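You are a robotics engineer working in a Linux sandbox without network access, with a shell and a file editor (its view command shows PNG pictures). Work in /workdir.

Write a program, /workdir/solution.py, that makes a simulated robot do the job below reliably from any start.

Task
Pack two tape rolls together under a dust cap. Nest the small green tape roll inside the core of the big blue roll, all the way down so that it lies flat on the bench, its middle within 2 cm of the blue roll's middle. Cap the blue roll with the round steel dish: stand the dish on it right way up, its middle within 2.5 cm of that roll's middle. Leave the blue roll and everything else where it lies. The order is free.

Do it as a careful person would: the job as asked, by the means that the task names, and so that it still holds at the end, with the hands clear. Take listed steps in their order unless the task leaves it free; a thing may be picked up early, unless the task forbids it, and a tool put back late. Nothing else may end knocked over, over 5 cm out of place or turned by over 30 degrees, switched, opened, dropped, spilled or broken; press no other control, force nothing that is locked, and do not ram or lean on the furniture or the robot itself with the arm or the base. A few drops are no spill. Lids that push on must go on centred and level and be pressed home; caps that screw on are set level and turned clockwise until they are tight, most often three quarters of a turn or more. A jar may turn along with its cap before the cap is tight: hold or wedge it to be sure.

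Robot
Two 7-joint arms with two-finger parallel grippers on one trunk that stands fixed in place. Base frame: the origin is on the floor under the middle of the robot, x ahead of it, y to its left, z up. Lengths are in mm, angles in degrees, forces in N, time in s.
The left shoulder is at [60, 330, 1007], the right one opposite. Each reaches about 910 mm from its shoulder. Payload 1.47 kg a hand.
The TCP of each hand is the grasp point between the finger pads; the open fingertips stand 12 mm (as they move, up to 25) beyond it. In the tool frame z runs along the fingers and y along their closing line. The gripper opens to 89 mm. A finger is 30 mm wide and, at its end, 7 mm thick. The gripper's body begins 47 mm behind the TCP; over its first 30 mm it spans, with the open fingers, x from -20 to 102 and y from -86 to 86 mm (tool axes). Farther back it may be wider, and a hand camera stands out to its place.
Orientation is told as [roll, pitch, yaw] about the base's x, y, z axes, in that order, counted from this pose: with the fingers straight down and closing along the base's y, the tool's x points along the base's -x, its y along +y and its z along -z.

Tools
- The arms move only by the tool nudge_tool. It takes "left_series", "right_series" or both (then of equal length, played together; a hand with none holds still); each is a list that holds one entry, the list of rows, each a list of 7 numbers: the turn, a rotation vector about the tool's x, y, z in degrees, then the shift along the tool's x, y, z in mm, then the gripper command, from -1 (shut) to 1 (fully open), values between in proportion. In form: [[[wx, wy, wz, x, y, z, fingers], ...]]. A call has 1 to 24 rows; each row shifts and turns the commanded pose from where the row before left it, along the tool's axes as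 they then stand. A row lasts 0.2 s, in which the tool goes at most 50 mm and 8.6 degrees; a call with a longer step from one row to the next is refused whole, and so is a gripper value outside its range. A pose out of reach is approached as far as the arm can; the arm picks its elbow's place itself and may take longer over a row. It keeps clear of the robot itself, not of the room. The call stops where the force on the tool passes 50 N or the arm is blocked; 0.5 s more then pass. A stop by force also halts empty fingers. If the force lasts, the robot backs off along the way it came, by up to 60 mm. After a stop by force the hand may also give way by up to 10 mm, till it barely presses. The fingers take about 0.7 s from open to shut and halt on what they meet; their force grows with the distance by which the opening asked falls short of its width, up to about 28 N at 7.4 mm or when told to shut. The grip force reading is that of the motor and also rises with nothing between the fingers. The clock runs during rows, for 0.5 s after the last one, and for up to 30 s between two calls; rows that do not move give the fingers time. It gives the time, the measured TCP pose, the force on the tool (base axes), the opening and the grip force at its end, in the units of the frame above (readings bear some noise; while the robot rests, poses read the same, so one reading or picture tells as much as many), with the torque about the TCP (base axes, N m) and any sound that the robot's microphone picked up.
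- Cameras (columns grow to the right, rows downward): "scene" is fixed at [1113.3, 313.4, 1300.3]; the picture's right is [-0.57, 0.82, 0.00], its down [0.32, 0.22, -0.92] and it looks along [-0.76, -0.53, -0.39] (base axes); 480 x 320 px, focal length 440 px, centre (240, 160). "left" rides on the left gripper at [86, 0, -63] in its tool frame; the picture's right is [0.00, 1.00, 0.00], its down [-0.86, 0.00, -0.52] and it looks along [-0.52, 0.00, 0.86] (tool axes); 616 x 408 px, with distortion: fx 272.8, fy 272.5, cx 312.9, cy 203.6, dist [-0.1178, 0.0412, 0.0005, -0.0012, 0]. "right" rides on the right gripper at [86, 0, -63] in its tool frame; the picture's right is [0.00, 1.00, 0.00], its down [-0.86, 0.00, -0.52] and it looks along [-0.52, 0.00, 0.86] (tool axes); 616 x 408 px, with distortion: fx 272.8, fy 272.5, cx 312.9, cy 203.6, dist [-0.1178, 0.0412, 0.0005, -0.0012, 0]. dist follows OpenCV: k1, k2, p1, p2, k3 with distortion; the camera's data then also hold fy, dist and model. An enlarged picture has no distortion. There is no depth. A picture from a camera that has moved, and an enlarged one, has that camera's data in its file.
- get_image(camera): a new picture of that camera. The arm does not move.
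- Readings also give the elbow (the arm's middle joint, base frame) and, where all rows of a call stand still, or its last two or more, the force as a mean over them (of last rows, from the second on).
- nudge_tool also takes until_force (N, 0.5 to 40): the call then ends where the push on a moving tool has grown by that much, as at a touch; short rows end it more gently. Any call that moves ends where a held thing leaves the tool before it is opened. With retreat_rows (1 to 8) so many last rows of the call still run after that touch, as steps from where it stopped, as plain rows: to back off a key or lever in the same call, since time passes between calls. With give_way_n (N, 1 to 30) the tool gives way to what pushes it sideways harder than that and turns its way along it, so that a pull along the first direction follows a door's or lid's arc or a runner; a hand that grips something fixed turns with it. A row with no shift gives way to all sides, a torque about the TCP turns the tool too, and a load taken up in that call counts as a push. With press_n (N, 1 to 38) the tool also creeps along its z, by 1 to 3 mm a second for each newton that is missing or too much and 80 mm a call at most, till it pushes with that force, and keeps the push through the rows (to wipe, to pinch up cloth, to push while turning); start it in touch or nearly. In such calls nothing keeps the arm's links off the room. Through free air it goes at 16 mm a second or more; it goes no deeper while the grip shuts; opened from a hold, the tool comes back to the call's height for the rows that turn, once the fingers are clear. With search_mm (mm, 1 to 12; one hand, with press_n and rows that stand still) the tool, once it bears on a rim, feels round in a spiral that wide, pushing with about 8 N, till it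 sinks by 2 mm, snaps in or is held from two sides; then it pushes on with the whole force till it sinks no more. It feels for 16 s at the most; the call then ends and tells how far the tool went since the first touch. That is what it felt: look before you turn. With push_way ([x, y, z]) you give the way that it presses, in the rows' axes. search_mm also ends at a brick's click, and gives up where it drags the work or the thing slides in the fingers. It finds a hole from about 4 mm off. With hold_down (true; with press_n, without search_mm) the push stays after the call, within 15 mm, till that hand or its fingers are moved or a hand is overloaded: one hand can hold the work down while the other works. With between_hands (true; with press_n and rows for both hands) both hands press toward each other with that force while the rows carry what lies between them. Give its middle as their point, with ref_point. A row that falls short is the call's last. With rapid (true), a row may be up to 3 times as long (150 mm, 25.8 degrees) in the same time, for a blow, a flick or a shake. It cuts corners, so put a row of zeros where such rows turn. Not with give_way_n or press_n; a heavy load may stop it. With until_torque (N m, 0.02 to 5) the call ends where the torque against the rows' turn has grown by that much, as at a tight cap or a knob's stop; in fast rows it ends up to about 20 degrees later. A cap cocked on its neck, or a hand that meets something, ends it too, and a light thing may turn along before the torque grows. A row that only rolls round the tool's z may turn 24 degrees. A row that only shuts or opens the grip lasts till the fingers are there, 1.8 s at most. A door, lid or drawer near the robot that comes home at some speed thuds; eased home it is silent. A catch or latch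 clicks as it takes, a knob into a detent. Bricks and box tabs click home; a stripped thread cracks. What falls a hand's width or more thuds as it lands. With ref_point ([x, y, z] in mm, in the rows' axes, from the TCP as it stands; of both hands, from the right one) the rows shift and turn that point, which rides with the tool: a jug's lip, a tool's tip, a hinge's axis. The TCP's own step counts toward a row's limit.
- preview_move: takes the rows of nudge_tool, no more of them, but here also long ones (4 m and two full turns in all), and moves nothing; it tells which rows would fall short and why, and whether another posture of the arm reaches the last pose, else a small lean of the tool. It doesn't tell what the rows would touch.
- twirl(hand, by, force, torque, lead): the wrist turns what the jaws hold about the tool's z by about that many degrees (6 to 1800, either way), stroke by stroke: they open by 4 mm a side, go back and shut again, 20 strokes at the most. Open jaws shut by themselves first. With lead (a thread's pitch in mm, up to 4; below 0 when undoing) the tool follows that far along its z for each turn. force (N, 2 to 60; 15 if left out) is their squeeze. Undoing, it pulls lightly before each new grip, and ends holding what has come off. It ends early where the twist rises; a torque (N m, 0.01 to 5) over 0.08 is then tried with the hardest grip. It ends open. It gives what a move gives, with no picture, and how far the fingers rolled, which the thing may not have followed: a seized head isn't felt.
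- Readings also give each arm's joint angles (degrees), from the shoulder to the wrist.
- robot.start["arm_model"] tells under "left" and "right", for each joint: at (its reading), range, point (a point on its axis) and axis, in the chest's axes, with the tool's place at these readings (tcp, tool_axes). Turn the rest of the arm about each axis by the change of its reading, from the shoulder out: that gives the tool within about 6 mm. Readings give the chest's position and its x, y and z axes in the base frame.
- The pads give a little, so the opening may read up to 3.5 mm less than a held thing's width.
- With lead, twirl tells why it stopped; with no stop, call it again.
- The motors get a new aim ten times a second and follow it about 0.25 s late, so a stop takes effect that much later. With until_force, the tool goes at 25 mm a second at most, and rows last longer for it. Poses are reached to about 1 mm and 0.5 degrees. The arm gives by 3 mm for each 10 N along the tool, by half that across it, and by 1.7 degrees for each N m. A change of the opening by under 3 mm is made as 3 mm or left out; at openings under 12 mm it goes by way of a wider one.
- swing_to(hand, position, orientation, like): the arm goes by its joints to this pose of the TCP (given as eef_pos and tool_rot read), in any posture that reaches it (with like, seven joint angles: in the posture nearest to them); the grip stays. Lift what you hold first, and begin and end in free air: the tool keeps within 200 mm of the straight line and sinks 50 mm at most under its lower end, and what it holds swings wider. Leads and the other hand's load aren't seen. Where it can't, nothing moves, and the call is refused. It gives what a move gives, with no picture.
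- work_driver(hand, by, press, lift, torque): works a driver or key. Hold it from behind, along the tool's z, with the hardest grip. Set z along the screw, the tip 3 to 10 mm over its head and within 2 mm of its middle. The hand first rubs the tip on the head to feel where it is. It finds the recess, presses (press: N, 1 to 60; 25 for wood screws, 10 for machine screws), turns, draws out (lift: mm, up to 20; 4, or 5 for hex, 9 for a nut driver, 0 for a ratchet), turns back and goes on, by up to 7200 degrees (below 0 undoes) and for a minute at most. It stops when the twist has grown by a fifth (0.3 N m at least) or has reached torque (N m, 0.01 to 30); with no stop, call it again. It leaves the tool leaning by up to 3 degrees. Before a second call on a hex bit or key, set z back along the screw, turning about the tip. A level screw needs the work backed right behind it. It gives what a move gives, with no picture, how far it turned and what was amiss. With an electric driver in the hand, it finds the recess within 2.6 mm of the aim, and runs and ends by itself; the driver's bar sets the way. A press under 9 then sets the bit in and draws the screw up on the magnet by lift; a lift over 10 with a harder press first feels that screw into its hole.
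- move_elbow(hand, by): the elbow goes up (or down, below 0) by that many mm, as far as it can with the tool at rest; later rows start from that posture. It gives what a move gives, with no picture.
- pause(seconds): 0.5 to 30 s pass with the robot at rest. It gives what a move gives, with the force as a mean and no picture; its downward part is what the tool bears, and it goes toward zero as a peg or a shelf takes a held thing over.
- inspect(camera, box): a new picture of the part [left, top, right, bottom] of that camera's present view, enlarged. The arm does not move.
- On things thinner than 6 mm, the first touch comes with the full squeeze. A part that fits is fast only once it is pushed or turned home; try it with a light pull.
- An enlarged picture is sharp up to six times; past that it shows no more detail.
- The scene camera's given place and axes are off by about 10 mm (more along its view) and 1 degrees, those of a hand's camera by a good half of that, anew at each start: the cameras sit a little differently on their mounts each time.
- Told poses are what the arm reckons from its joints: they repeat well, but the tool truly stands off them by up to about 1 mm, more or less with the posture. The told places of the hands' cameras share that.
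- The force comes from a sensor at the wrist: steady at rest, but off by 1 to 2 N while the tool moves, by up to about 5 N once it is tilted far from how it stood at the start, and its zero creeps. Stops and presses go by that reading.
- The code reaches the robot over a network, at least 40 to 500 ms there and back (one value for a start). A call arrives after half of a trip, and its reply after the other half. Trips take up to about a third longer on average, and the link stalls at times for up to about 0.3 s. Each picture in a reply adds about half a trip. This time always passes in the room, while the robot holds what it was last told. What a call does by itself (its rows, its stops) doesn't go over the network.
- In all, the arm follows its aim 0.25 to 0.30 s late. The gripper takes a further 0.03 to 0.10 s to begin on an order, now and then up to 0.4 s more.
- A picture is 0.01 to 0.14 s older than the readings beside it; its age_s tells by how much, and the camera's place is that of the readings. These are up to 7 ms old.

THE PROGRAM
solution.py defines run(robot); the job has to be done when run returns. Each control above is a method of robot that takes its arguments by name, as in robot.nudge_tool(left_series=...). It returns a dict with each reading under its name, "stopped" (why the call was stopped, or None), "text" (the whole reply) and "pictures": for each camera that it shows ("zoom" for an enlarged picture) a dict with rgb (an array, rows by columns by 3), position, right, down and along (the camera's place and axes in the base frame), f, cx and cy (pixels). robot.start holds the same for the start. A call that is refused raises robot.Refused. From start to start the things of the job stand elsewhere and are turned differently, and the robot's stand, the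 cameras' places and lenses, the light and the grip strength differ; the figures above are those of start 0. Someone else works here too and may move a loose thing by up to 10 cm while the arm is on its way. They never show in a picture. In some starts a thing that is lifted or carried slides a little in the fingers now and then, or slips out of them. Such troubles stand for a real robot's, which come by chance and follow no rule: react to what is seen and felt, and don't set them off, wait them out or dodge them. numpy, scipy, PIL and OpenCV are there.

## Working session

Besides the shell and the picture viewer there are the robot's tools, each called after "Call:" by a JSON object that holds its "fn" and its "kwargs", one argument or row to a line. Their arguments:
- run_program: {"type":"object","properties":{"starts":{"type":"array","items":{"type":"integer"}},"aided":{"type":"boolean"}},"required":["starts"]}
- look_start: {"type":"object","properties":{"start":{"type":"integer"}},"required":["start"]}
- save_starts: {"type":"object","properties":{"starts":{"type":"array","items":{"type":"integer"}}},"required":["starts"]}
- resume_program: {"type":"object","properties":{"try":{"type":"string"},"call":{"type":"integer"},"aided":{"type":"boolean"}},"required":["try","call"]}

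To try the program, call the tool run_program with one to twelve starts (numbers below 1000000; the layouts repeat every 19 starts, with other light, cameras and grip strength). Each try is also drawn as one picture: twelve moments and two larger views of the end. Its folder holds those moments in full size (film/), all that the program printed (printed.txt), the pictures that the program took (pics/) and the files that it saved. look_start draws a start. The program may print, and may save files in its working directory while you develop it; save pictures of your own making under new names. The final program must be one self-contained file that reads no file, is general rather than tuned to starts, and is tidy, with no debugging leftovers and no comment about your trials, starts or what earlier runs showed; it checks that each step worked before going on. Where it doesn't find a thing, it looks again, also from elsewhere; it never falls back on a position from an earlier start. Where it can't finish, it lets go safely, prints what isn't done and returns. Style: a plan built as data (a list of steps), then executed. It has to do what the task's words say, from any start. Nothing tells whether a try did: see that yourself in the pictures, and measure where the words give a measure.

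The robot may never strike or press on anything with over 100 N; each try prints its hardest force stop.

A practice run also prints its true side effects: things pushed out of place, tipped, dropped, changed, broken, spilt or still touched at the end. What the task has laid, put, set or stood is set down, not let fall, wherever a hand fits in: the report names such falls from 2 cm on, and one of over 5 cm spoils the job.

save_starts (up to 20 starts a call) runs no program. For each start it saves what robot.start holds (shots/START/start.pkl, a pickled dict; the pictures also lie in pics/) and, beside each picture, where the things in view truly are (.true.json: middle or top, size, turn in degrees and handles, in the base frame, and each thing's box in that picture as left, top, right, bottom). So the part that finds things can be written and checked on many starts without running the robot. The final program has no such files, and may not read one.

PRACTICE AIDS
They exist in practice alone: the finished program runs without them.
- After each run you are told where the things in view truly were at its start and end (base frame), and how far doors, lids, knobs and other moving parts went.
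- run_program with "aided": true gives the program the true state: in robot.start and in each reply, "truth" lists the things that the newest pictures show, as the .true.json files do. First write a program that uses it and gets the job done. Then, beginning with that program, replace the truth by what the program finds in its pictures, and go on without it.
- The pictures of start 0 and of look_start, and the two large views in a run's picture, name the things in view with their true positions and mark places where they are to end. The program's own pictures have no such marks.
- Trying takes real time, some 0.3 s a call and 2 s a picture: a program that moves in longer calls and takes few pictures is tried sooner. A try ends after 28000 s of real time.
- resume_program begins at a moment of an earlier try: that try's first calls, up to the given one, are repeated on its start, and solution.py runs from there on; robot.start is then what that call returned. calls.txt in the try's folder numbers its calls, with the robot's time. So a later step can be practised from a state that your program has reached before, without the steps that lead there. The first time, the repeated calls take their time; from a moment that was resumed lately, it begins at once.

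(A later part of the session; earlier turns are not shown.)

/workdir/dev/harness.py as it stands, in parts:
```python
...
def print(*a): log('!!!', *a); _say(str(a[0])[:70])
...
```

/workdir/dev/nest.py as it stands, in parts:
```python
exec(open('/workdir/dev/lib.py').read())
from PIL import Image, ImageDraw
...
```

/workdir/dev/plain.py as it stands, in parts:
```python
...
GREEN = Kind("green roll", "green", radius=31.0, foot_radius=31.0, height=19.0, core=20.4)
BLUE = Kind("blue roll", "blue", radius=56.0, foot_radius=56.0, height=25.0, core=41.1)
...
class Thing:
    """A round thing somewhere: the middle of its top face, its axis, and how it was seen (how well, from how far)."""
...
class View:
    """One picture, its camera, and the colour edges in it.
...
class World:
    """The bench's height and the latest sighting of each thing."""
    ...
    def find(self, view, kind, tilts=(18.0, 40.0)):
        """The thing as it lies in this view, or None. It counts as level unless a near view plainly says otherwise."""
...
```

View /tmp/g.png

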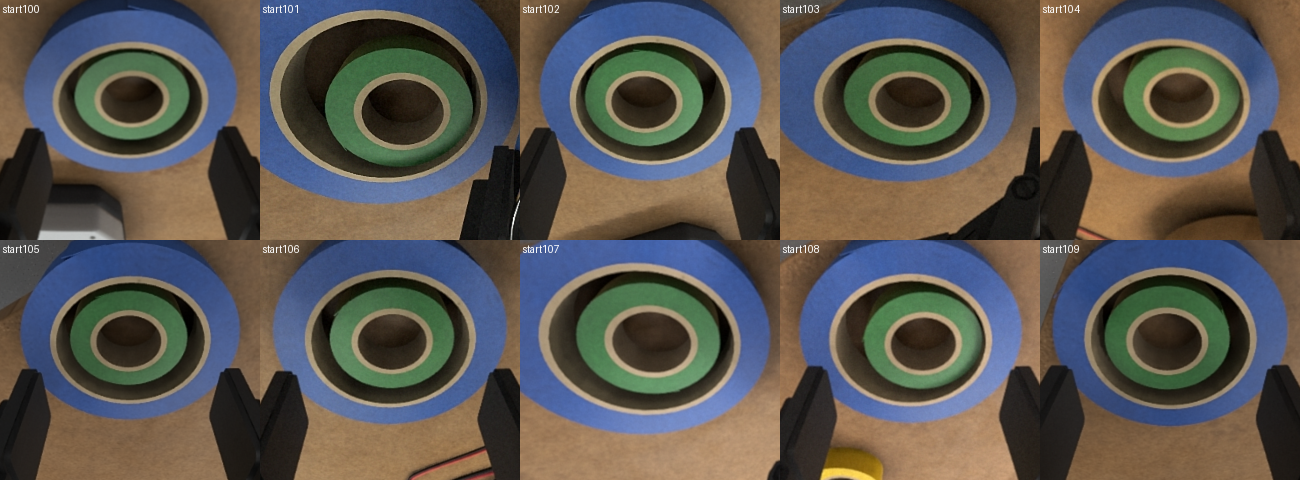

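Call:
{"fn": "run_program", "kwargs": {
  "starts": [110,111,112,113,114,115,116,117,118,2015,30012,400013]
}}

```text
start 110: the program ran to its end; ended at 246 s after 199 calls; force stops 0; side effects: none; picture: runs/031_start110/film.png
truly, at the start (base frame, mm): insulating tape middle [532.0, -217.0, 869.0], turned -138.0 degrees; bench front top [570.0, 125.0, 860.0], turned -90.0 degrees; parts dish middle [594.0, 157.0, 881.0], turned 16.0 degrees; masking tape middle [646.0, -121.0, 872.0], turned -90.0 degrees; insulating tape middle [610.0, -306.0, 869.0], turned -90.0 degrees; aileron trim knob middle [782.0, -255.0, 910.0], turned to -0.0 degrees (shut -90.0, open 90.0); transmitter switch middle [779.0, -145.0, 905.0], turned to -12.0 degrees (shut -12.0, open 12.0)
truly, at the end (base frame, mm): bench front top [570.0, 125.0, 860.0], turned -90.0 degrees; parts dish middle [647.0, -122.0, 906.0], turned 9.0 degrees; masking tape middle [650.0, -120.0, 872.0], turned -92.0 degrees; insulating tape middle [610.0, -306.0, 869.0], turned -90.0 degrees
truly, parts that move: aileron trim knob turns from -90 (shut) to 90 (open) degrees: -0 at the start, -0 to -0 on the way, -0 at the end; transmitter switch turns from -12 (shut) to 12 (open) degrees: -12 at the start, -12 to -12 on the way, -12 at the end; flap lever turns from -25 (shut) to 25 (open) degrees: -25 at the start, -25 to -25 on the way, -25 at the end; aileron stick turns from 0 (shut) to 25 (open) degrees: 0 at the start, 0 to 0 on the way, 0 at the end; servo horn turns from -62 (shut) to 62 (open) degrees: 20 at the start, 20 to 20 on the way, 20 at the end; tester switch turns from -12 (shut) to 12 (open) degrees: -12 at the start, -12 to -12 on the way, -12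 at the end; tester knob turns from -120 (shut) to 120 (open) degrees: -0 at the start, -0 to -0 on the way, -0 at the end
Setback: the dish is not held.
Setback: the move was stopped: stopped in row 5 (left hand): the held thing left the tool; the commanded pose is now the measured one.
Setback: the right hand has no grasp on the green roll.
Setback: the dish has slid in the fingers.
Setback: the right hand has no grasp on the green roll.
Setback: the right hand has no grasp on the green roll.

start 111: the program ran to its end; ended at 65 s after 64 calls; force stops 0; side effects: none; picture: runs/031_start111/film.png
truly, at the start (base frame, mm): insulating tape middle [482.0, -252.0, 869.0], turned -31.0 degrees; bench front top [570.0, 175.0, 860.0], turned -90.0 degrees; parts dish middle [536.0, 233.0, 881.0], turned -157.0 degrees; masking tape middle [608.0, -202.0, 872.0], turned -90.0 degrees
truly, at the end (base frame, mm): insulating tape middle [609.0, -203.0, 869.0], turned -30.0 degrees; bench front top [570.0, 175.0, 860.0], turned -90.0 degrees; parts dish middle [608.0, -203.0, 906.0], turned -156.0 degrees; masking tape middle [608.0, -202.0, 872.0], turned -90.0 degrees; insulating tape middle [610.0, -450.0, 869.0], turned -90.0 degrees
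truly, parts that move: aileron trim knob turns from -90 (shut) to 90 (open) degrees: -0 at the start, -0 to -0 on the way, -0 at the end; servo horn turns from -62 (shut) to 62 (open) degrees: 20 at the start, 20 to 20 on the way, 20 at the end; transmitter switch turns from -12 (shut) to 12 (open) degrees: -12 at the start, -12 to -12 on the way, -12 at the end; aileron stick turns from 0 (shut) to 25 (open) degrees: 0 at the start, 0 to 0 on the way, 0 at the end; flap lever turns from -25 (shut) to 25 (open) degrees: -25 at the start, -25 to -25 on the way, -25 at the end; tester switch turns from -12 (shut) to 12 (open) degrees: -12 at the start, -12 to -12 on the way, -12 at the end; tester knob turns from -120 (shut) to 120 (open) degrees: -0 at the start, -0 to -0 on the way, -0 at the end; bench scale tare button slides from 0 (shut) to 2 (open) mm: -0 at the start, -0 to -0 on the way, -0 at the end

start 112: the program ran to its end; ended at 93 s after 65 calls; force stops 0; side effects: none; picture: runs/031_start112/film.png
truly, at the start (base frame, mm): insulating tape middle [574.0, -236.0, 869.0], turned 142.0 degrees; bench front top [620.0, 175.0, 860.0], turned -90.0 degrees; parts dish middle [674.0, 304.0, 881.0], turned -2.0 degrees; masking tape middle [596.0, -104.0, 872.0], turned -90.0 degrees
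truly, at the end (base frame, mm): bench front top [620.0, 175.0, 860.0], turned -90.0 degrees; parts dish middle [594.0, -103.0, 906.0], turned -2.0 degrees; masking tape middle [596.0, -105.0, 872.0], turned -90.0 degrees; insulating tape middle [660.0, -376.0, 869.0], turned -90.0 degrees
truly, parts that move: aileron trim knob turns from -90 (shut) to 90 (open) degrees: -0 at the start, -0 to -0 on the way, -0 at the end; servo horn turns from -62 (shut) to 62 (open) degrees: 20 at the start, 20 to 20 on the way, 20 at the end; transmitter switch turns from -12 (shut) to 12 (open) degrees: -12 at the start, -12 to -12 on the way, -12 at the end; aileron stick turns from 0 (shut) to 25 (open) degrees: 0 at the start, 0 to 0 on the way, 0 at the end; flap lever turns from -25 (shut) to 25 (open) degrees: -25 at the start, -25 to -25 on the way, -25 at the end; tester switch turns from -12 (shut) to 12 (open) degrees: -12 at the start, -12 to -12 on the way, -12 at the end; tester knob turns from -120 (shut) to 120 (open) degrees: -0 at the start, -0 to -0 on the way, -0 at the end

start 113: the program ran to its end; ended at 68 s after 64 calls; force stops 0; side effects: none; picture: runs/031_start113/film.png
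truly, at the start (base frame, mm): insulating tape middle [593.0, -457.0, 869.0], turned -57.0 degrees; parts dish middle [649.0, 166.0, 881.0], turned 115.0 degrees; masking tape middle [685.0, -5.0, 872.0], turned -90.0 degrees; vice screw bar middle [425.0, -880.0, 906.0], turned to 0.0 degrees (shut 0.0, open -200.0); vice jaw middle [499.0, -880.0, 930.0], slid to 0.0 (shut 0.0, open 80.0)
truly, at the end (base frame, mm): insulating tape middle [685.0, -6.0, 869.0], turned -26.0 degrees; parts dish middle [684.0, -4.0, 906.0], turned 115.0 degrees; masking tape middle [686.0, -5.0, 872.0], turned -90.0 degrees; insulating tape middle [660.0, -363.0, 869.0], turned -90.0 degrees
truly, parts that move: vice screw bar turns from 0 (shut) to -200 (open) degrees: 0 at the start, 0 to 0 on the way, 0 at the end; vice jaw slides from 0 (shut) to 80 (open) mm: 0 at the start, 0 to 0 on the way, 0 at the end; servo horn turns from -62 (shut) to 62 (open) degrees: 20 at the start, 20 to 20 on the way, 20 at the end; bench scale tare button slides from 0 (shut) to 2 (open) mm: -0 at the start, -0 to -0 on the way, -0 at the end; aileron trim knob turns from -90 (shut) to 90 (open) degrees: -0 at the start, -0 to -0 on the way, -0 at the end; tester knob turns from -120 (shut) to 120 (open) degrees: -0 at the start, -0 to -0 on the way, -0 at the end; tester switch turns from -12 (shut) to 12 (open) degrees: -12 at the start, -12 to -12 on the way, -12 at the end; aileron stick turns from 0 (shut) to 25 (open) degrees: 0 at the start, 0 to 0 on the way, 0 at the end

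start 114: the program ran to its end; ended at 74 s after 74 calls; force stops 0; side effects: none; picture: runs/031_start114/film.png
truly, at the start (base frame, mm): insulating tape middle [522.0, -286.0, 869.0], turned 16.0 degrees; bench front top [620.0, 175.0, 860.0], turned -90.0 degrees; parts dish middle [630.0, 59.0, 881.0], turned -1.0 degrees; masking tape middle [661.0, -270.0, 872.0], turned -90.0 degrees; insulating tape middle [660.0, -398.0, 869.0], turned -90.0 degrees
truly, at the end (base frame, mm): parts dish middle [660.0, -270.0, 906.0], turned -3.0 degrees; masking tape middle [661.0, -270.0, 872.0], turned -90.0 degrees; insulating tape middle [660.0, -398.0, 869.0], turned -90.0 degrees
truly, parts that move: servo horn turns from -62 (shut) to 62 (open) degrees: 20 at the start, 20 to 20 on the way, 20 at the end; aileron trim knob turns from -90 (shut) to 90 (open) degrees: -0 at the start, -0 to -0 on the way, -0 at the end; transmitter switch turns from -12 (shut) to 12 (open) degrees: -12 at the start, -12 to -12 on the way, -12 at the end; aileron stick turns from 0 (shut) to 25 (open) degrees: 0 at the start, 0 to 0 on the way, 0 at the end; flap lever turns from -25 (shut) to 25 (open) degrees: -25 at the start, -25 to -25 on the way, -25 at the end; tester switch turns from -12 (shut) to 12 (open) degrees: -12 at the start, -12 to -12 on the way, -12 at the end; tester knob turns from -120 (shut) to 120 (open) degrees: -0 at the start, -0 to -0 on the way, -0 at the end; bench scale tare button slides from 0 (shut) to 2 (open) mm: -0 at the start, -0 to -0 on the way, -0 at the end
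Setback: the dish has been moved.

start 115: the program ran to its end; ended at 74 s after 64 calls; force stops 0; side effects: none; picture: runs/031_start115/film.png
truly, at the start (base frame, mm): insulating tape middle [603.0, -143.0, 869.0], turned -132.0 degrees; bench front top [520.0, 225.0, 860.0], turned -90.0 degrees; parts dish middle [515.0, 295.0, 881.0], turned 10.0 degrees; masking tape middle [493.0, -8.0, 872.0], turned -90.0 degrees; vice jaw middle [399.0, -830.0, 930.0], slid to 0.0 (shut 0.0, open 80.0); flux brush middle [688.0, -665.0, 864.0], turned 90.0 degrees; bench scale tare button middle [689.0, -570.0, 879.0], slid to -0.0 (shut 0.0, open 2.0); soldering iron middle [777.0, -760.0, 903.0], turned -90.0 degrees; green splitter board middle [750.0, -660.0, 867.0], turned -90.0 degrees; iron stand middle [775.0, -760.0, 886.0], turned -90.0 degrees; solder reel middle [745.0, -848.0, 872.0], turned -70.0 degrees; bench scale middle [775.0, -515.0, 869.0], turned -90.0 degrees
truly, at the end (base frame, mm): insulating tape middle [493.0, -8.0, 869.0], turned -135.0 degrees; bench front top [520.0, 225.0, 860.0], turned -90.0 degrees; parts dish middle [492.0, -9.0, 906.0], turned 11.0 degrees; masking tape middle [493.0, -9.0, 872.0], turned -90.0 degrees; insulating tape middle [560.0, -294.0, 869.0], turned -90.0 degrees; vice jaw middle [399.0, -830.0, 930.0], slid to 0.0 (shut 0.0, open 80.0); bench scale tare button middle [689.0, -570.0, 879.0], slid to -0.0 (shut 0.0, open 2.0); vice screw bar middle [325.0, -830.0, 906.0], turned to 0.0 degrees (shut 0.0, open -200.0); flight battery middle [716.0, 462.0, 876.0], turned -90.0 degrees; test servo lead middle [714.0, -382.0, 861.0]; servo horn middle [719.0, -312.0, 901.0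], turned to 20.0 degrees (shut -62.0, open 62.0); flux brush middle [688.0, -665.0, 864.0], turned 90.0 degrees
truly, parts that move: vice jaw slides from 0 (shut) to 80 (open) mm: 0 at the start, 0 to 0 on the way, 0 at the end; bench scale tare button slides from 0 (shut) to 2 (open) mm: -0 at the start, -0 to -0 on the way, -0 at the end; aileron trim knob turns from -90 (shut) to 90 (open) degrees: -0 at the start, -0 to -0 on the way, -0 at the end; transmitter switch turns from -12 (shut) to 12 (open) degrees: -12 at the start, -12 to -12 on the way, -12 at the end; aileron stick turns from 0 (shut) to 25 (open) degrees: 0 at the start, 0 to 0 on the way, 0 at the end; flap lever turns from -25 (shut) to 25 (open) degrees: -25 at the start, -25 to -25 on the way, -25 at the end; servo horn turns from -62 (shut) to 62 (open) degrees: 20 at the start, 20 to 20 on the way, 20 at the end; tester switch turns from -12 (shut) to 12 (open) degrees: -12 at the start, -12 to -12 on the way, -12 at the end

start 116: the program ran to its end; ended at 62 s after 65 calls; force stops 0; side effects: none; picture: runs/031_start116/film.png
truly, at the start (base frame, mm): insulating tape middle [541.0, -94.0, 869.0], turned 88.0 degrees; bench front top [620.0, 175.0, 860.0], turned -90.0 degrees; parts dish middle [625.0, 284.0, 881.0], turned -44.0 degrees; masking tape middle [704.0, -65.0, 872.0], turned -90.0 degrees
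truly, at the end (base frame, mm): bench front top [620.0, 175.0, 860.0], turned -90.0 degrees; parts dish middle [702.0, -65.0, 906.0], turned -44.0 degrees; masking tape middle [705.0, -66.0, 872.0], turned -90.0 degrees; insulating tape middle [660.0, -409.0, 869.0], turned -90.0 degrees
truly, parts that move: transmitter switch turns from -12 (shut) to 12 (open) degrees: -12 at the start, -12 to -12 on the way, -12 at the end; aileron trim knob turns from -90 (shut) to 90 (open) degrees: -0 at the start, -0 to -0 on the way, -0 at the end; flap lever turns from -25 (shut) to 25 (open) degrees: -25 at the start, -25 to -25 on the way, -25 at the end; aileron stick turns from 0 (shut) to 25 (open) degrees: 0 at the start, 0 to 0 on the way, 0 at the end; servo horn turns from -62 (shut) to 62 (open) degrees: 20 at the start, 20 to 20 on the way, 20 at the end

start 117: the program ran to its end; ended at 72 s after 64 calls; force stops 0; side effects: none; picture: runs/031_start117/film.png
truly, at the start (base frame, mm): insulating tape middle [664.0, -39.0, 869.0], turned -6.0 degrees; bench front top [570.0, 175.0, 860.0], turned -90.0 degrees; parts dish middle [547.0, 256.0, 881.0], turned 11.0 degrees; masking tape middle [486.0, 38.0, 872.0], turned -90.0 degrees; insulating tape middle [610.0, -200.0, 869.0], turned -90.0 degrees
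truly, at the end (base frame, mm): insulating tape middle [487.0, 38.0, 869.0], turned -8.0 degrees; bench front top [570.0, 175.0, 860.0], turned -90.0 degrees; parts dish middle [487.0, 38.0, 906.0], turned 11.0 degrees; masking tape middle [486.0, 38.0, 872.0], turned -90.0 degrees; insulating tape middle [610.0, -200.0, 869.0], turned -90.0 degrees
truly, parts that move: transmitter switch turns from -12 (shut) to 12 (open) degrees: -12 at the start, -12 to -12 on the way, -12 at the end; flap lever turns from -25 (shut) to 25 (open) degrees: -25 at the start, -25 to -25 on the way, -25 at the end; aileron trim knob turns from -90 (shut) to 90 (open) degrees: -0 at the start, -0 to -0 on the way, -0 at the end; aileron stick turns from 0 (shut) to 25 (open) degrees: 0 at the start, 0 to 0 on the way, 0 at the end; servo horn turns from -62 (shut) to 62 (open) degrees: 20 at the start, 20 to 20 on the way, 20 at the end

start 118: the program ran to its end; ended at 70 s after 65 calls; force stops 0; side effects: none; picture: runs/031_start118/film.png
truly, at the start (base frame, mm): insulating tape middle [437.0, 7.0, 869.0], turned -72.0 degrees; bench front top [520.0, 225.0, 860.0], turned -90.0 degrees; parts dish middle [553.0, 615.0, 881.0], turned -16.0 degrees; masking tape middle [447.0, 185.0, 872.0], turned -90.0 degrees; insulating tape middle [560.0, -68.0, 869.0], turned -90.0 degrees; transmitter switch middle [729.0, -45.0, 905.0], turned to -12.0 degrees (shut -12.0, open 12.0); aileron trim knob middle [732.0, -155.0, 910.0], turned to -0.0 degrees (shut -90.0, open 90.0); flap lever middle [779.0, -54.0, 922.0], turned to -25.0 degrees (shut -25.0, open 25.0); radio transmitter middle [786.0, -100.0, 885.0], turned -90.0 degrees; aileron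 stick middle [792.0, -146.0, 925.0], turned to 0.0 degrees (shut 0.0, open 25.0); battery plug middle [716.0, 426.0, 894.0], turned -90.0 degrees; flight battery middle [716.0, 462.0, 876.0], turned -90.0 degrees; servo horn middle [719.0, -312.0, 901.0], turned to 20.0 degrees (shut -62.0, open 62.0); black test servo middle [715.0, -300.0, 879.0], turned -90.0 degrees; long black supply lead middle [754.0, 470.0, 863.0]; long red supply lead middle [756.0, 465.0, 863.0]
truly, at the end (base frame, mm): bench front top [520.0, 225.0, 860.0], turned -90.0 degrees; parts dish middle [448.0, 184.0, 906.0], turned -61.0 degrees; masking tape middle [447.0, 184.0, 872.0], turned -90.0 degrees; vice jaw middle [399.0, -830.0, 930.0], slid to 0.0 (shut 0.0, open 80.0); bench scale tare button middle [689.0, -570.0, 879.0], slid to -0.0 (shut 0.0, open 2.0); battery plug middle [716.0, 426.0, 894.0], turned -90.0 degrees; vice screw bar middle [325.0, -830.0, 906.0], turned to 0.0 degrees (shut 0.0, open -200.0); flight battery middle [716.0, 462.0, 876.0], turned -90.0 degrees; test servo lead middle [714.0, -382.0, 861.0]; servo horn middle [719.0, -312.0, 901.0], turned to 20.0 degrees (shut -62.0, open 62.0); flux brush middle [688.0, -665.0, 864.0], turned 90.0 degrees
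truly, parts that move: transmitter switch turns from -12 (shut) to 12 (open) degrees: -12 at the start, -12 to -12 on the way, -12 at the end; aileron trim knob turns from -90 (shut) to 90 (open) degrees: -0 at the start, -0 to -0 on the way, -0 at the end; flap lever turns from -25 (shut) to 25 (open) degrees: -25 at the start, -25 to -25 on the way, -25 at the end; aileron stick turns from 0 (shut) to 25 (open) degrees: 0 at the start, 0 to 0 on the way, 0 at the end; servo horn turns from -62 (shut) to 62 (open) degrees: 20 at the start, 20 to 20 on the way, 20 at the end; tweezers prong turns from 0 (shut) to 5 (open) degrees: -0 at the start, -0 to -0 on the way, -0 at the end; vice jaw slides from 0 (shut) to 80 (open) mm: 0 at the start, 0 to 0 on the way, 0 at the end; vice screw bar turns from 0 (shut) to -200 (open) degrees: 0 at the start, 0 to 0 on the way, 0 at the end

start 2015: the program ran to its end; ended at 81 s after 64 calls; force stops 0; side effects: none; picture: runs/031_start2015/film.png
truly, at the start (base frame, mm): insulating tape middle [603.0, -143.0, 869.0], turned -132.0 degrees; bench front top [520.0, 225.0, 860.0], turned -90.0 degrees; parts dish middle [515.0, 295.0, 881.0], turned 10.0 degrees; masking tape middle [493.0, -8.0, 872.0], turned -90.0 degrees; insulating tape middle [560.0, -294.0, 869.0], turned -90.0 degrees; black battery lead middle [748.0, 316.0, 871.0]; aileron trim knob middle [732.0, -155.0, 910.0], turned to -0.0 degrees (shut -90.0, open 90.0); red battery lead middle [751.0, 323.0, 871.0]; battery plug middle [716.0, 426.0, 894.0], turned -90.0 degrees; flight controller middle [763.0, 312.0, 869.0], turned 46.0 degrees; yellow data tail middle [785.0, 286.0, 895.0]; teal data tail middle [785.0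, 284.0, 893.0]; transmitter switch middle [729.0, -45.0, 905.0], turned to -12.0 degrees (shut -12.0, open 12.0); black heat-shrink middle [803.0, 250.0, 904.0], turned -90.0 degrees; receiver plug middle [779.0, 266.0, 868.0], turned 46.0 degrees; servo horn middle [719.0, -312.0, 901.0], turned to 20.0 degrees (shut -62.0, open 62.0)
truly, at the end (base frame, mm): insulating tape middle [491.0, -9.0, 869.0], turned -135.0 degrees; bench front top [520.0, 225.0, 860.0], turned -90.0 degrees; parts dish middle [489.0, -12.0, 906.0], turned 11.0 degrees; masking tape middle [490.0, -11.0, 872.0], turned -89.0 degrees; insulating tape middle [560.0, -294.0, 869.0], turned -90.0 degrees; vice jaw middle [399.0, -830.0, 930.0], slid to 0.0 (shut 0.0, open 80.0); bench scale tare button middle [689.0, -570.0, 879.0], slid to -0.0 (shut 0.0, open 2.0); battery plug middle [716.0, 426.0, 894.0], turned -90.0 degrees; vice screw bar middle [325.0, -830.0, 906.0], turned to 0.0 degrees (shut 0.0, open -200.0); flight battery middle [716.0, 462.0, 876.0], turned -90.0 degrees; test servo lead middle [714.0, -382.0, 861.0]; servo horn middle [719.0, -312.0, 901.0], turned to 20.0 degrees (shut -62.0, open 62.0); flux brush middle [688.0, -665.0, 864.0], turned 90.0 degrees
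truly, parts that move: aileron trim knob turns from -90 (shut) to 90 (open) degrees: -0 at the start, -0 to -0 on the way, -0 at the end; transmitter switch turns from -12 (shut) to 12 (open) degrees: -12 at the start, -12 to -12 on the way, -12 at the end; servo horn turns from -62 (shut) to 62 (open) degrees: 20 at the start, 20 to 20 on the way, 20 at the end; aileron stick turns from 0 (shut) to 25 (open) degrees: 0 at the start, 0 to 0 on the way, 0 at the end; flap lever turns from -25 (shut) to 25 (open) degrees: -25 at the start, -25 to -25 on the way, -25 at the end; tester switch turns from -12 (shut) to 12 (open) degrees: -12 at the start, -12 to -12 on the way, -12 at the end; tester knob turns from -120 (shut) to 120 (open) degrees: -0 at the start, -0 to -0 on the way, -0 at the end; vice jaw slides from 0 (shut) to 80 (open) mm: 0 at the start, 0 to 0 on the way, 0 at the end

start 30012: the program ran to its end; ended at 107 s after 92 calls; force stops 0; side effects: none; picture: runs/031_start30012/film.png
truly, at the start (base frame, mm): insulating tape middle [481.0, -154.0, 869.0], turned -17.0 degrees; bench front top [570.0, 125.0, 860.0], turned -90.0 degrees; parts dish middle [505.0, 75.0, 881.0], turned 93.0 degrees; masking tape middle [651.0, 48.0, 872.0], turned -90.0 degrees; insulating tape middle [610.0, -278.0, 869.0], turned -90.0 degrees; aileron trim knob middle [782.0, -255.0, 910.0], turned to -0.0 degrees (shut -90.0, open 90.0); transmitter switch middle [779.0, -145.0, 905.0], turned to -12.0 degrees (shut -12.0, open 12.0); flap lever middle [829.0, -154.0, 922.0], turned to -25.0 degrees (shut -25.0, open 25.0); radio transmitter middle [836.0, -200.0, 885.0], turned -90.0 degrees; servo horn middle [769.0, -411.0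, 901.0], turned to 20.0 degrees (shut -62.0, open 62.0); black test servo middle [765.0, -400.0, 879.0], turned -90.0 degrees; aileron stick middle [842.0, -246.0, 925.0], turned to 0.0 degrees (shut 0.0, open 25.0)
truly, at the end (base frame, mm): bench front top [570.0, 125.0, 860.0], turned -90.0 degrees; parts dish middle [649.0, 48.0, 906.0], turned 91.0 degrees; masking tape middle [652.0, 48.0, 872.0], turned -90.0 degrees; insulating tape middle [610.0, -278.0, 869.0], turned -90.0 degrees
truly, parts that move: aileron trim knob turns from -90 (shut) to 90 (open) degrees: -0 at the start, -0 to -0 on the way, -0 at the end; transmitter switch turns from -12 (shut) to 12 (open) degrees: -12 at the start, -12 to -12 on the way, -12 at the end; flap lever turns from -25 (shut) to 25 (open) degrees: -25 at the start, -25 to -25 on the way, -25 at the end; servo horn turns from -62 (shut) to 62 (open) degrees: 20 at the start, 20 to 20 on the way, 20 at the end; aileron stick turns from 0 (shut) to 25 (open) degrees: 0 at the start, 0 to 0 on the way, 0 at the end; tester switch turns from -12 (shut) to 12 (open) degrees: -12 at the start, -12 to -12 on the way, -12 at the end; tweezers prong turns from 0 (shut) to 5 (open) degrees: -0 at the start, -0 to -0 on the way, -0 at the end
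Setback: the green roll has been moved.
Setback: the move was stopped: stopped in row 4 (left hand): the held thing left the tool; the commanded pose is now the measured one.

start 400013: the program ran to its end; ended at 71 s after 65 calls; force stops 0; side effects: none; picture: runs/031_start400013/film.png
truly, at the start (base frame, mm): insulating tape middle [559.0, -114.0, 869.0], turned 25.0 degrees; bench front top [620.0, 175.0, 860.0], turned -90.0 degrees; parts dish middle [593.0, 388.0, 881.0], turned -70.0 degrees; masking tape middle [531.0, 31.0, 872.0], turned -90.0 degrees; insulating tape middle [660.0, -133.0, 869.0], turned -90.0 degrees
truly, at the end (base frame, mm): bench front top [620.0, 175.0, 860.0], turned -90.0 degrees; parts dish middle [531.0, 31.0, 906.0], turned -70.0 degrees; masking tape middle [531.0, 31.0, 872.0], turned -90.0 degrees
truly, parts that move: transmitter switch turns from -12 (shut) to 12 (open) degrees: -12 at the start, -12 to -12 on the way, -12 at the end; aileron trim knob turns from -90 (shut) to 90 (open) degrees: -0 at the start, -0 to -0 on the way, -0 at the end; flap lever turns from -25 (shut) to 25 (open) degrees: -25 at the start, -25 to -25 on the way, -25 at the end; aileron stick turns from 0 (shut) to 25 (open) degrees: 0 at the start, 0 to 0 on the way, 0 at the end; servo horn turns from -62 (shut) to 62 (open) degrees: 20 at the start, 20 to 20 on the way, 20 at the end; tester switch turns from -12 (shut) to 12 (open) degrees: -12 at the start, -12 to -12 on the way, -12 at the end; tester knob turns from -120 (shut) to 120 (open) degrees: -0 at the start, -0 to -0 on the way, -0 at the end
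```

```bash
cd /workdir; python3 dev/nest.py 031; cp /tmp/g.png /tmp/nest.png; cat runs/031_start110/printed.txt; awk '{printf "%s:%s%s ", $1, substr($4,1,1), ($4=="swing_to"?"("$2")":"")}' runs/031_start110/calls.txt; echo; ls runs/031_start110/pics | grep png | tr '\n' ' ' | sed 's/.png//g; s/_left/l/g; s/_right/r/g; s/_scene/s/g'
```

```text
031_start110 037_right.png offset 4.1 foot above blue foot 1.4 tilt 2.4 sup 0.83
031_start111 037_right.png offset 0.2 foot above blue foot 1.7 tilt 1.4 sup 0.82
031_start112 039_right.png offset 3.4 foot above blue foot 2.3 tilt 0.4 sup 0.81
031_start113 037_right.png offset 2.0 foot above blue foot 2.2 tilt 1.0 sup 0.81
/workdir/runs/031_start114 NONE
031_start115 055_right.png offset 2.6 foot above blue foot 2.5 tilt 1.2 sup 0.81
031_start116 036_right.png offset 2.9 foot above blue foot 1.1 tilt 1.5 sup 0.82
031_start117 037_right.png offset 1.0 foot above blue foot 0.6 tilt 2.4 sup 0.79
031_start118 037_right.png offset 3.5 foot above blue foot 2.0 tilt 1.6 sup 0.82
31_start2015 038_right.png offset 4.0 foot above blue foot 1.7 tilt 1.0 sup 0.82
1_start30012 /073_left.png offset 2.4 foot above blue foot 2.3 tilt 1.0 sup 0.82
_start400013 037_right.png offset 2.2 foot above blue foot 1.7 tilt 0.8 sup 0.82
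Setback: the dish is not held.
Setback: the move was stopped: stopped in row 5 (left hand): the held thing left the tool; the commanded pose is now the measured one.
Setback: the right hand has no grasp on the green roll.
Setback: the dish has slid in the fingers.
Setback: the right hand has no grasp on the green roll.
Setback: the right hand has no grasp on the green roll.
1:g 2:g 3:g 4:s(6.0) 5:s(8.2) 6:n 7:g 8:n 9:g 10:n 11:n 12:g 13:n 14:g 15:n 16:g 17:n 18:g 19:n 20:g 21:n 22:g 23:n 24:g 25:n 26:g 27:g 28:n 29:g 30:n 31:n 32:g 33:n 34:s(35.8) 35:n 36:g 37:n 38:g 39:n 40:g 41:n 42:g 43:n 44:n 45:n 46:n 47:n 48:n 49:g 50:g 51:g 52:s(56.7) 53:s(58.6) 54:n 55:g 56:n 57:g 58:n 59:g 60:n 61:g 62:n 63:g 64:n 65:n 66:n 67:n 68:n 69:n 70:g 71:g 72:g 73:s(83.6) 74:s(85.8) 75:n 76:g 77:g 78:g 79:g 80:s(93.1) 81:n 82:g 83:n 84:g 85:n 86:g 87:n 88:g 89:n 90:g 91:n 92:g 93:n 94:g 95:n 96:g 97:n 98:g 99:n 100:g 101:n 102:g 103:n 104:n 105:g 106:n 107:n 108:n 109:n 110:n 111:g 112:g 113:g 114:s(133.2) 115:s(136.0) 116:n 117:g 118:n 119:g 120:n 121:g 122:n 123:g 124:n 125:g 126:n 127:g 128:n 129:g 130:n 131:g 132:n 133:n 134:n 135:g 136:n 137:s(168.7) 138:n 139:n 140:n 141:g 142:g 143:g 144:s(178.8) 145:n 146:g 147:g 148:g 149:g 150:s(185.5) 151:s(187.4) 152:g 153:s(189.5) 154:s(192.2) 155:g 156:s(194.3) 157:s(195.6) 158:g 159:s(197.0) 160:s(198.9) 161:g 162:s(201.1) 163:s(202.7) 164:g 165:s(204.7) 166:s(207.0) 167:g 168:s(212.8) 169:s(215.4) 170:n 171:g 172:n 173:g 174:n 175:g 176:n 177:g 178:n 179:g 180:n 181:g 182:n 183:g 184:n 185:g 186:n 187:g 188:n 189:g 190:n 191:g 192:g 193:n 194:g 195:n 196:n 197:g 198:n 199:s(246.1) 
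000l 000r 000s 001l 002r 003s 008r 011r 014r 017r 019r 021r 023r 026r 028r 030r 031r 034r 037r 042r 044r 047r 049r 057l 058r 059s 064l 066l 069l 071l 073l 082l 083r 084s 089r 090l 091r 092s 096r 098r 101r 103r 105r 108r 110r 112r 114r 117r 119r 122r 129l 130r 131s 136l 139l 141l 144l 146l 148l 150l 153l 157l 164l 165r 166s 169r 170l 172r 173s 176l 179r 183l 186r 190l 193r 198l 200l 202l 204l 206l 209l 211l 213l 215l 217l 219l 220l 223l 226l 
```

View /workdir/runs/031_start110/film.png

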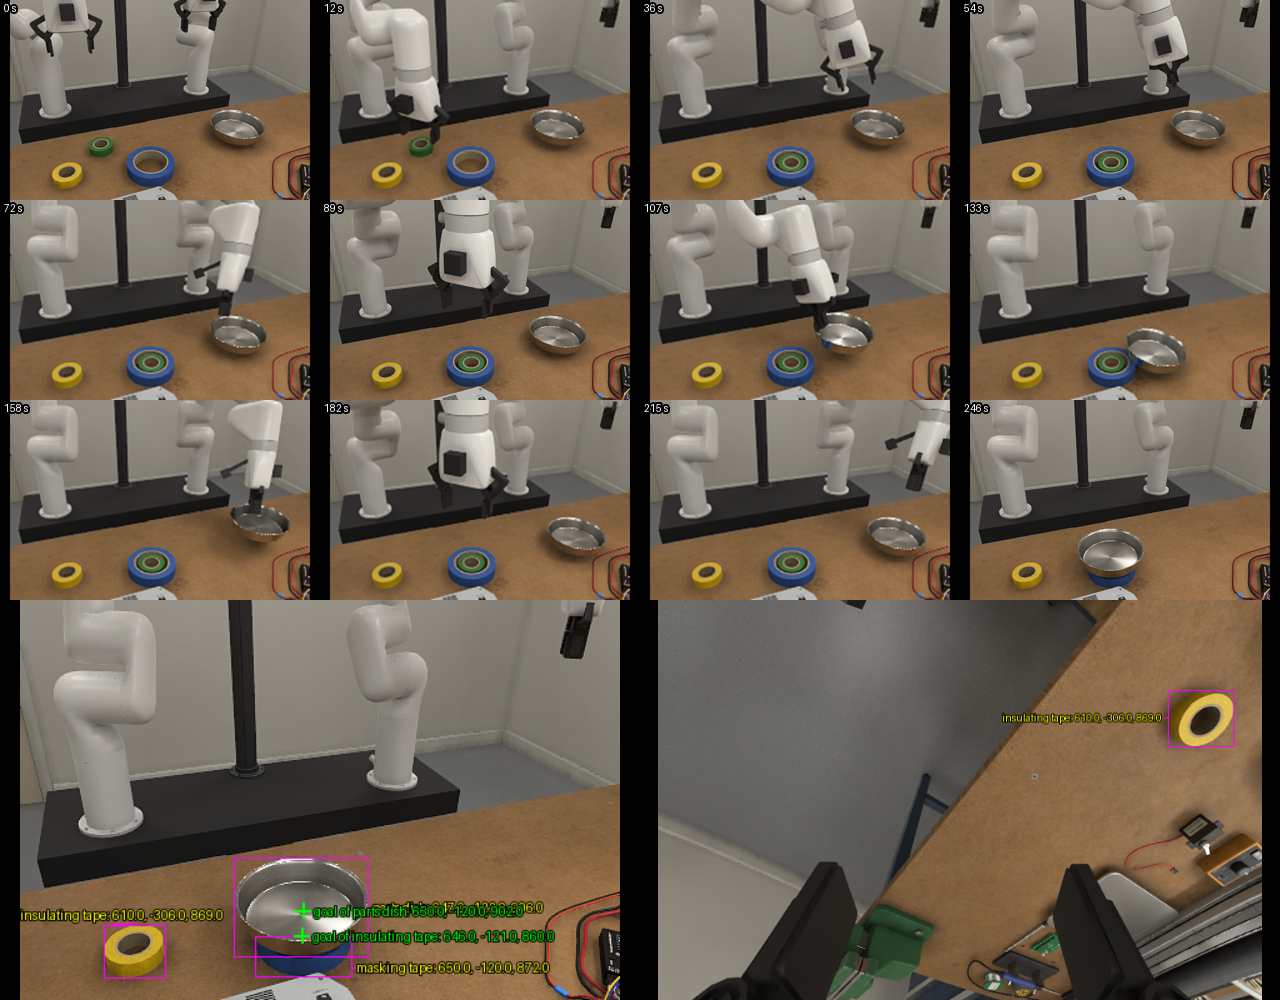

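View /tmp/nest.png

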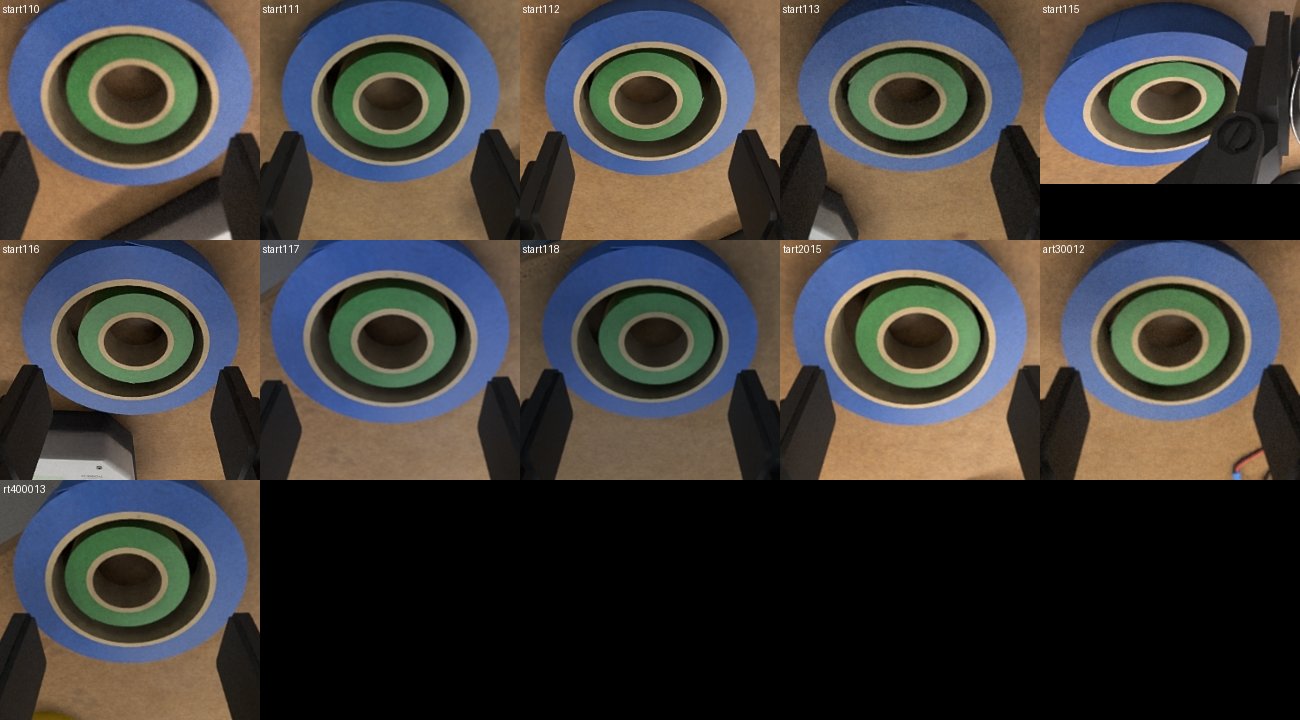

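```bash
cd /workdir; cat > /tmp/t110.py <<'E'
exec(open('/workdir/dev/lib.py').read())
from PIL import Image
def load(f):
    pic=json.load(open(f+'.json')); pic['rgb']=np.array(Image.open(f+'.png').convert('RGB')); return View(pic)
w=World(); w.bench=860.5; w.bench_touched=True
w.things[BLUE]=Thing(BLUE,np.array([646,-121,885.5]),distance=150); w.things[GREEN]=Thing(GREEN,np.array([646,-121,879.5]),distance=150)
for n in ('057_left','058_right','059_scene','082_left','083_right','084_scene','090_left','091_right','092_scene','129_left','130_right','131_scene','164_left','165_right','166_scene','170_left','172_right'):
    v=load('/workdir/runs/031_start110/pics/'+n)
    o=n
    for k in (BLUE,GREEN):
        t=w.find(v,k)
        o+=f' | {k.colour} '+('-' if t is None else f'{t.top-w.things[k].top} t{t.tilt:.0f} s{t.support:.2f} d{t.distance:.0f} lim{0.035*t.distance:.0f}')
    print(o)
E
python3 /tmp/t110.py; ls runs/031_start114/pics | grep png | tr '\n' ' '; cat runs/031_start114/printed.txt
```

```text
057_left | blue - | green -
058_right | blue [  0.7 -15.    0. ] t0 s0.94 d351 lim12 | green [-20.1  14.3  25. ] t0 s0.72 d340 lim12
059_scene | blue [ 3.1 -1.2  0. ] t0 s1.00 d626 lim22 | green [29.8 -8.3 25. ] t0 s0.76 d614 lim21
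082_left | blue - | green -
083_right | blue - | green -
084_scene | blue [ 3.1 -1.2  0. ] t0 s1.00 d626 lim22 | green [29.7 -8.2 25. ] t0 s0.76 d615 lim22
090_left | blue - | green -
091_right | blue [-5.   0.1 12.6] t0 s1.00 d219 lim8 | green [-8.8  5.4 25. ] t0 s0.85 d216 lim8
092_scene | blue [ 3.1 -1.3  0. ] t0 s1.00 d626 lim22 | green [29.7 -8.3 25. ] t0 s0.76 d615 lim22
129_left | blue - | green -
130_right | blue [ 2.7 -9.9  0. ] t0 s0.46 d330 lim12 | green -
131_scene | blue [6.8 0.8 0. ] t0 s0.89 d623 lim22 | green [29.7 -8.4 25. ] t0 s0.76 d618 lim22
164_left | blue - | green -
165_right | blue - | green -
166_scene | blue [6.8 0.5 0. ] t0 s1.00 d624 lim22 | green [29.8 -8.2 25. ] t0 s0.76 d615 lim22
170_left | blue - | green -
172_right | blue [-1.4  1.8 12.8] t0 s1.00 d219 lim8 | green [-8.5  5.  25. ] t0 s0.83 d219 lim8
000_left.png 000_right.png 000_scene.png 001_left.png 002_right.png 003_scene.png 008_right.png 011_right.png 014_right.png 017_right.png 019_right.png 021_right.png 023_right.png 026_right.png 028_right.png 030_right.png 031_right.png 033_right.png 037_right.png 042_right.png 044_right.png 048_left.png 049_right.png 050_scene.png 053_right.png 056_right.png 058_right.png 060_right.png 063_right.png 065_right.png 067_right.png 070_right.png 072_right.png 074_right.png 077_right.png 078_right.png 080_right.png 084_right.png Setback: the dish has been moved.
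```

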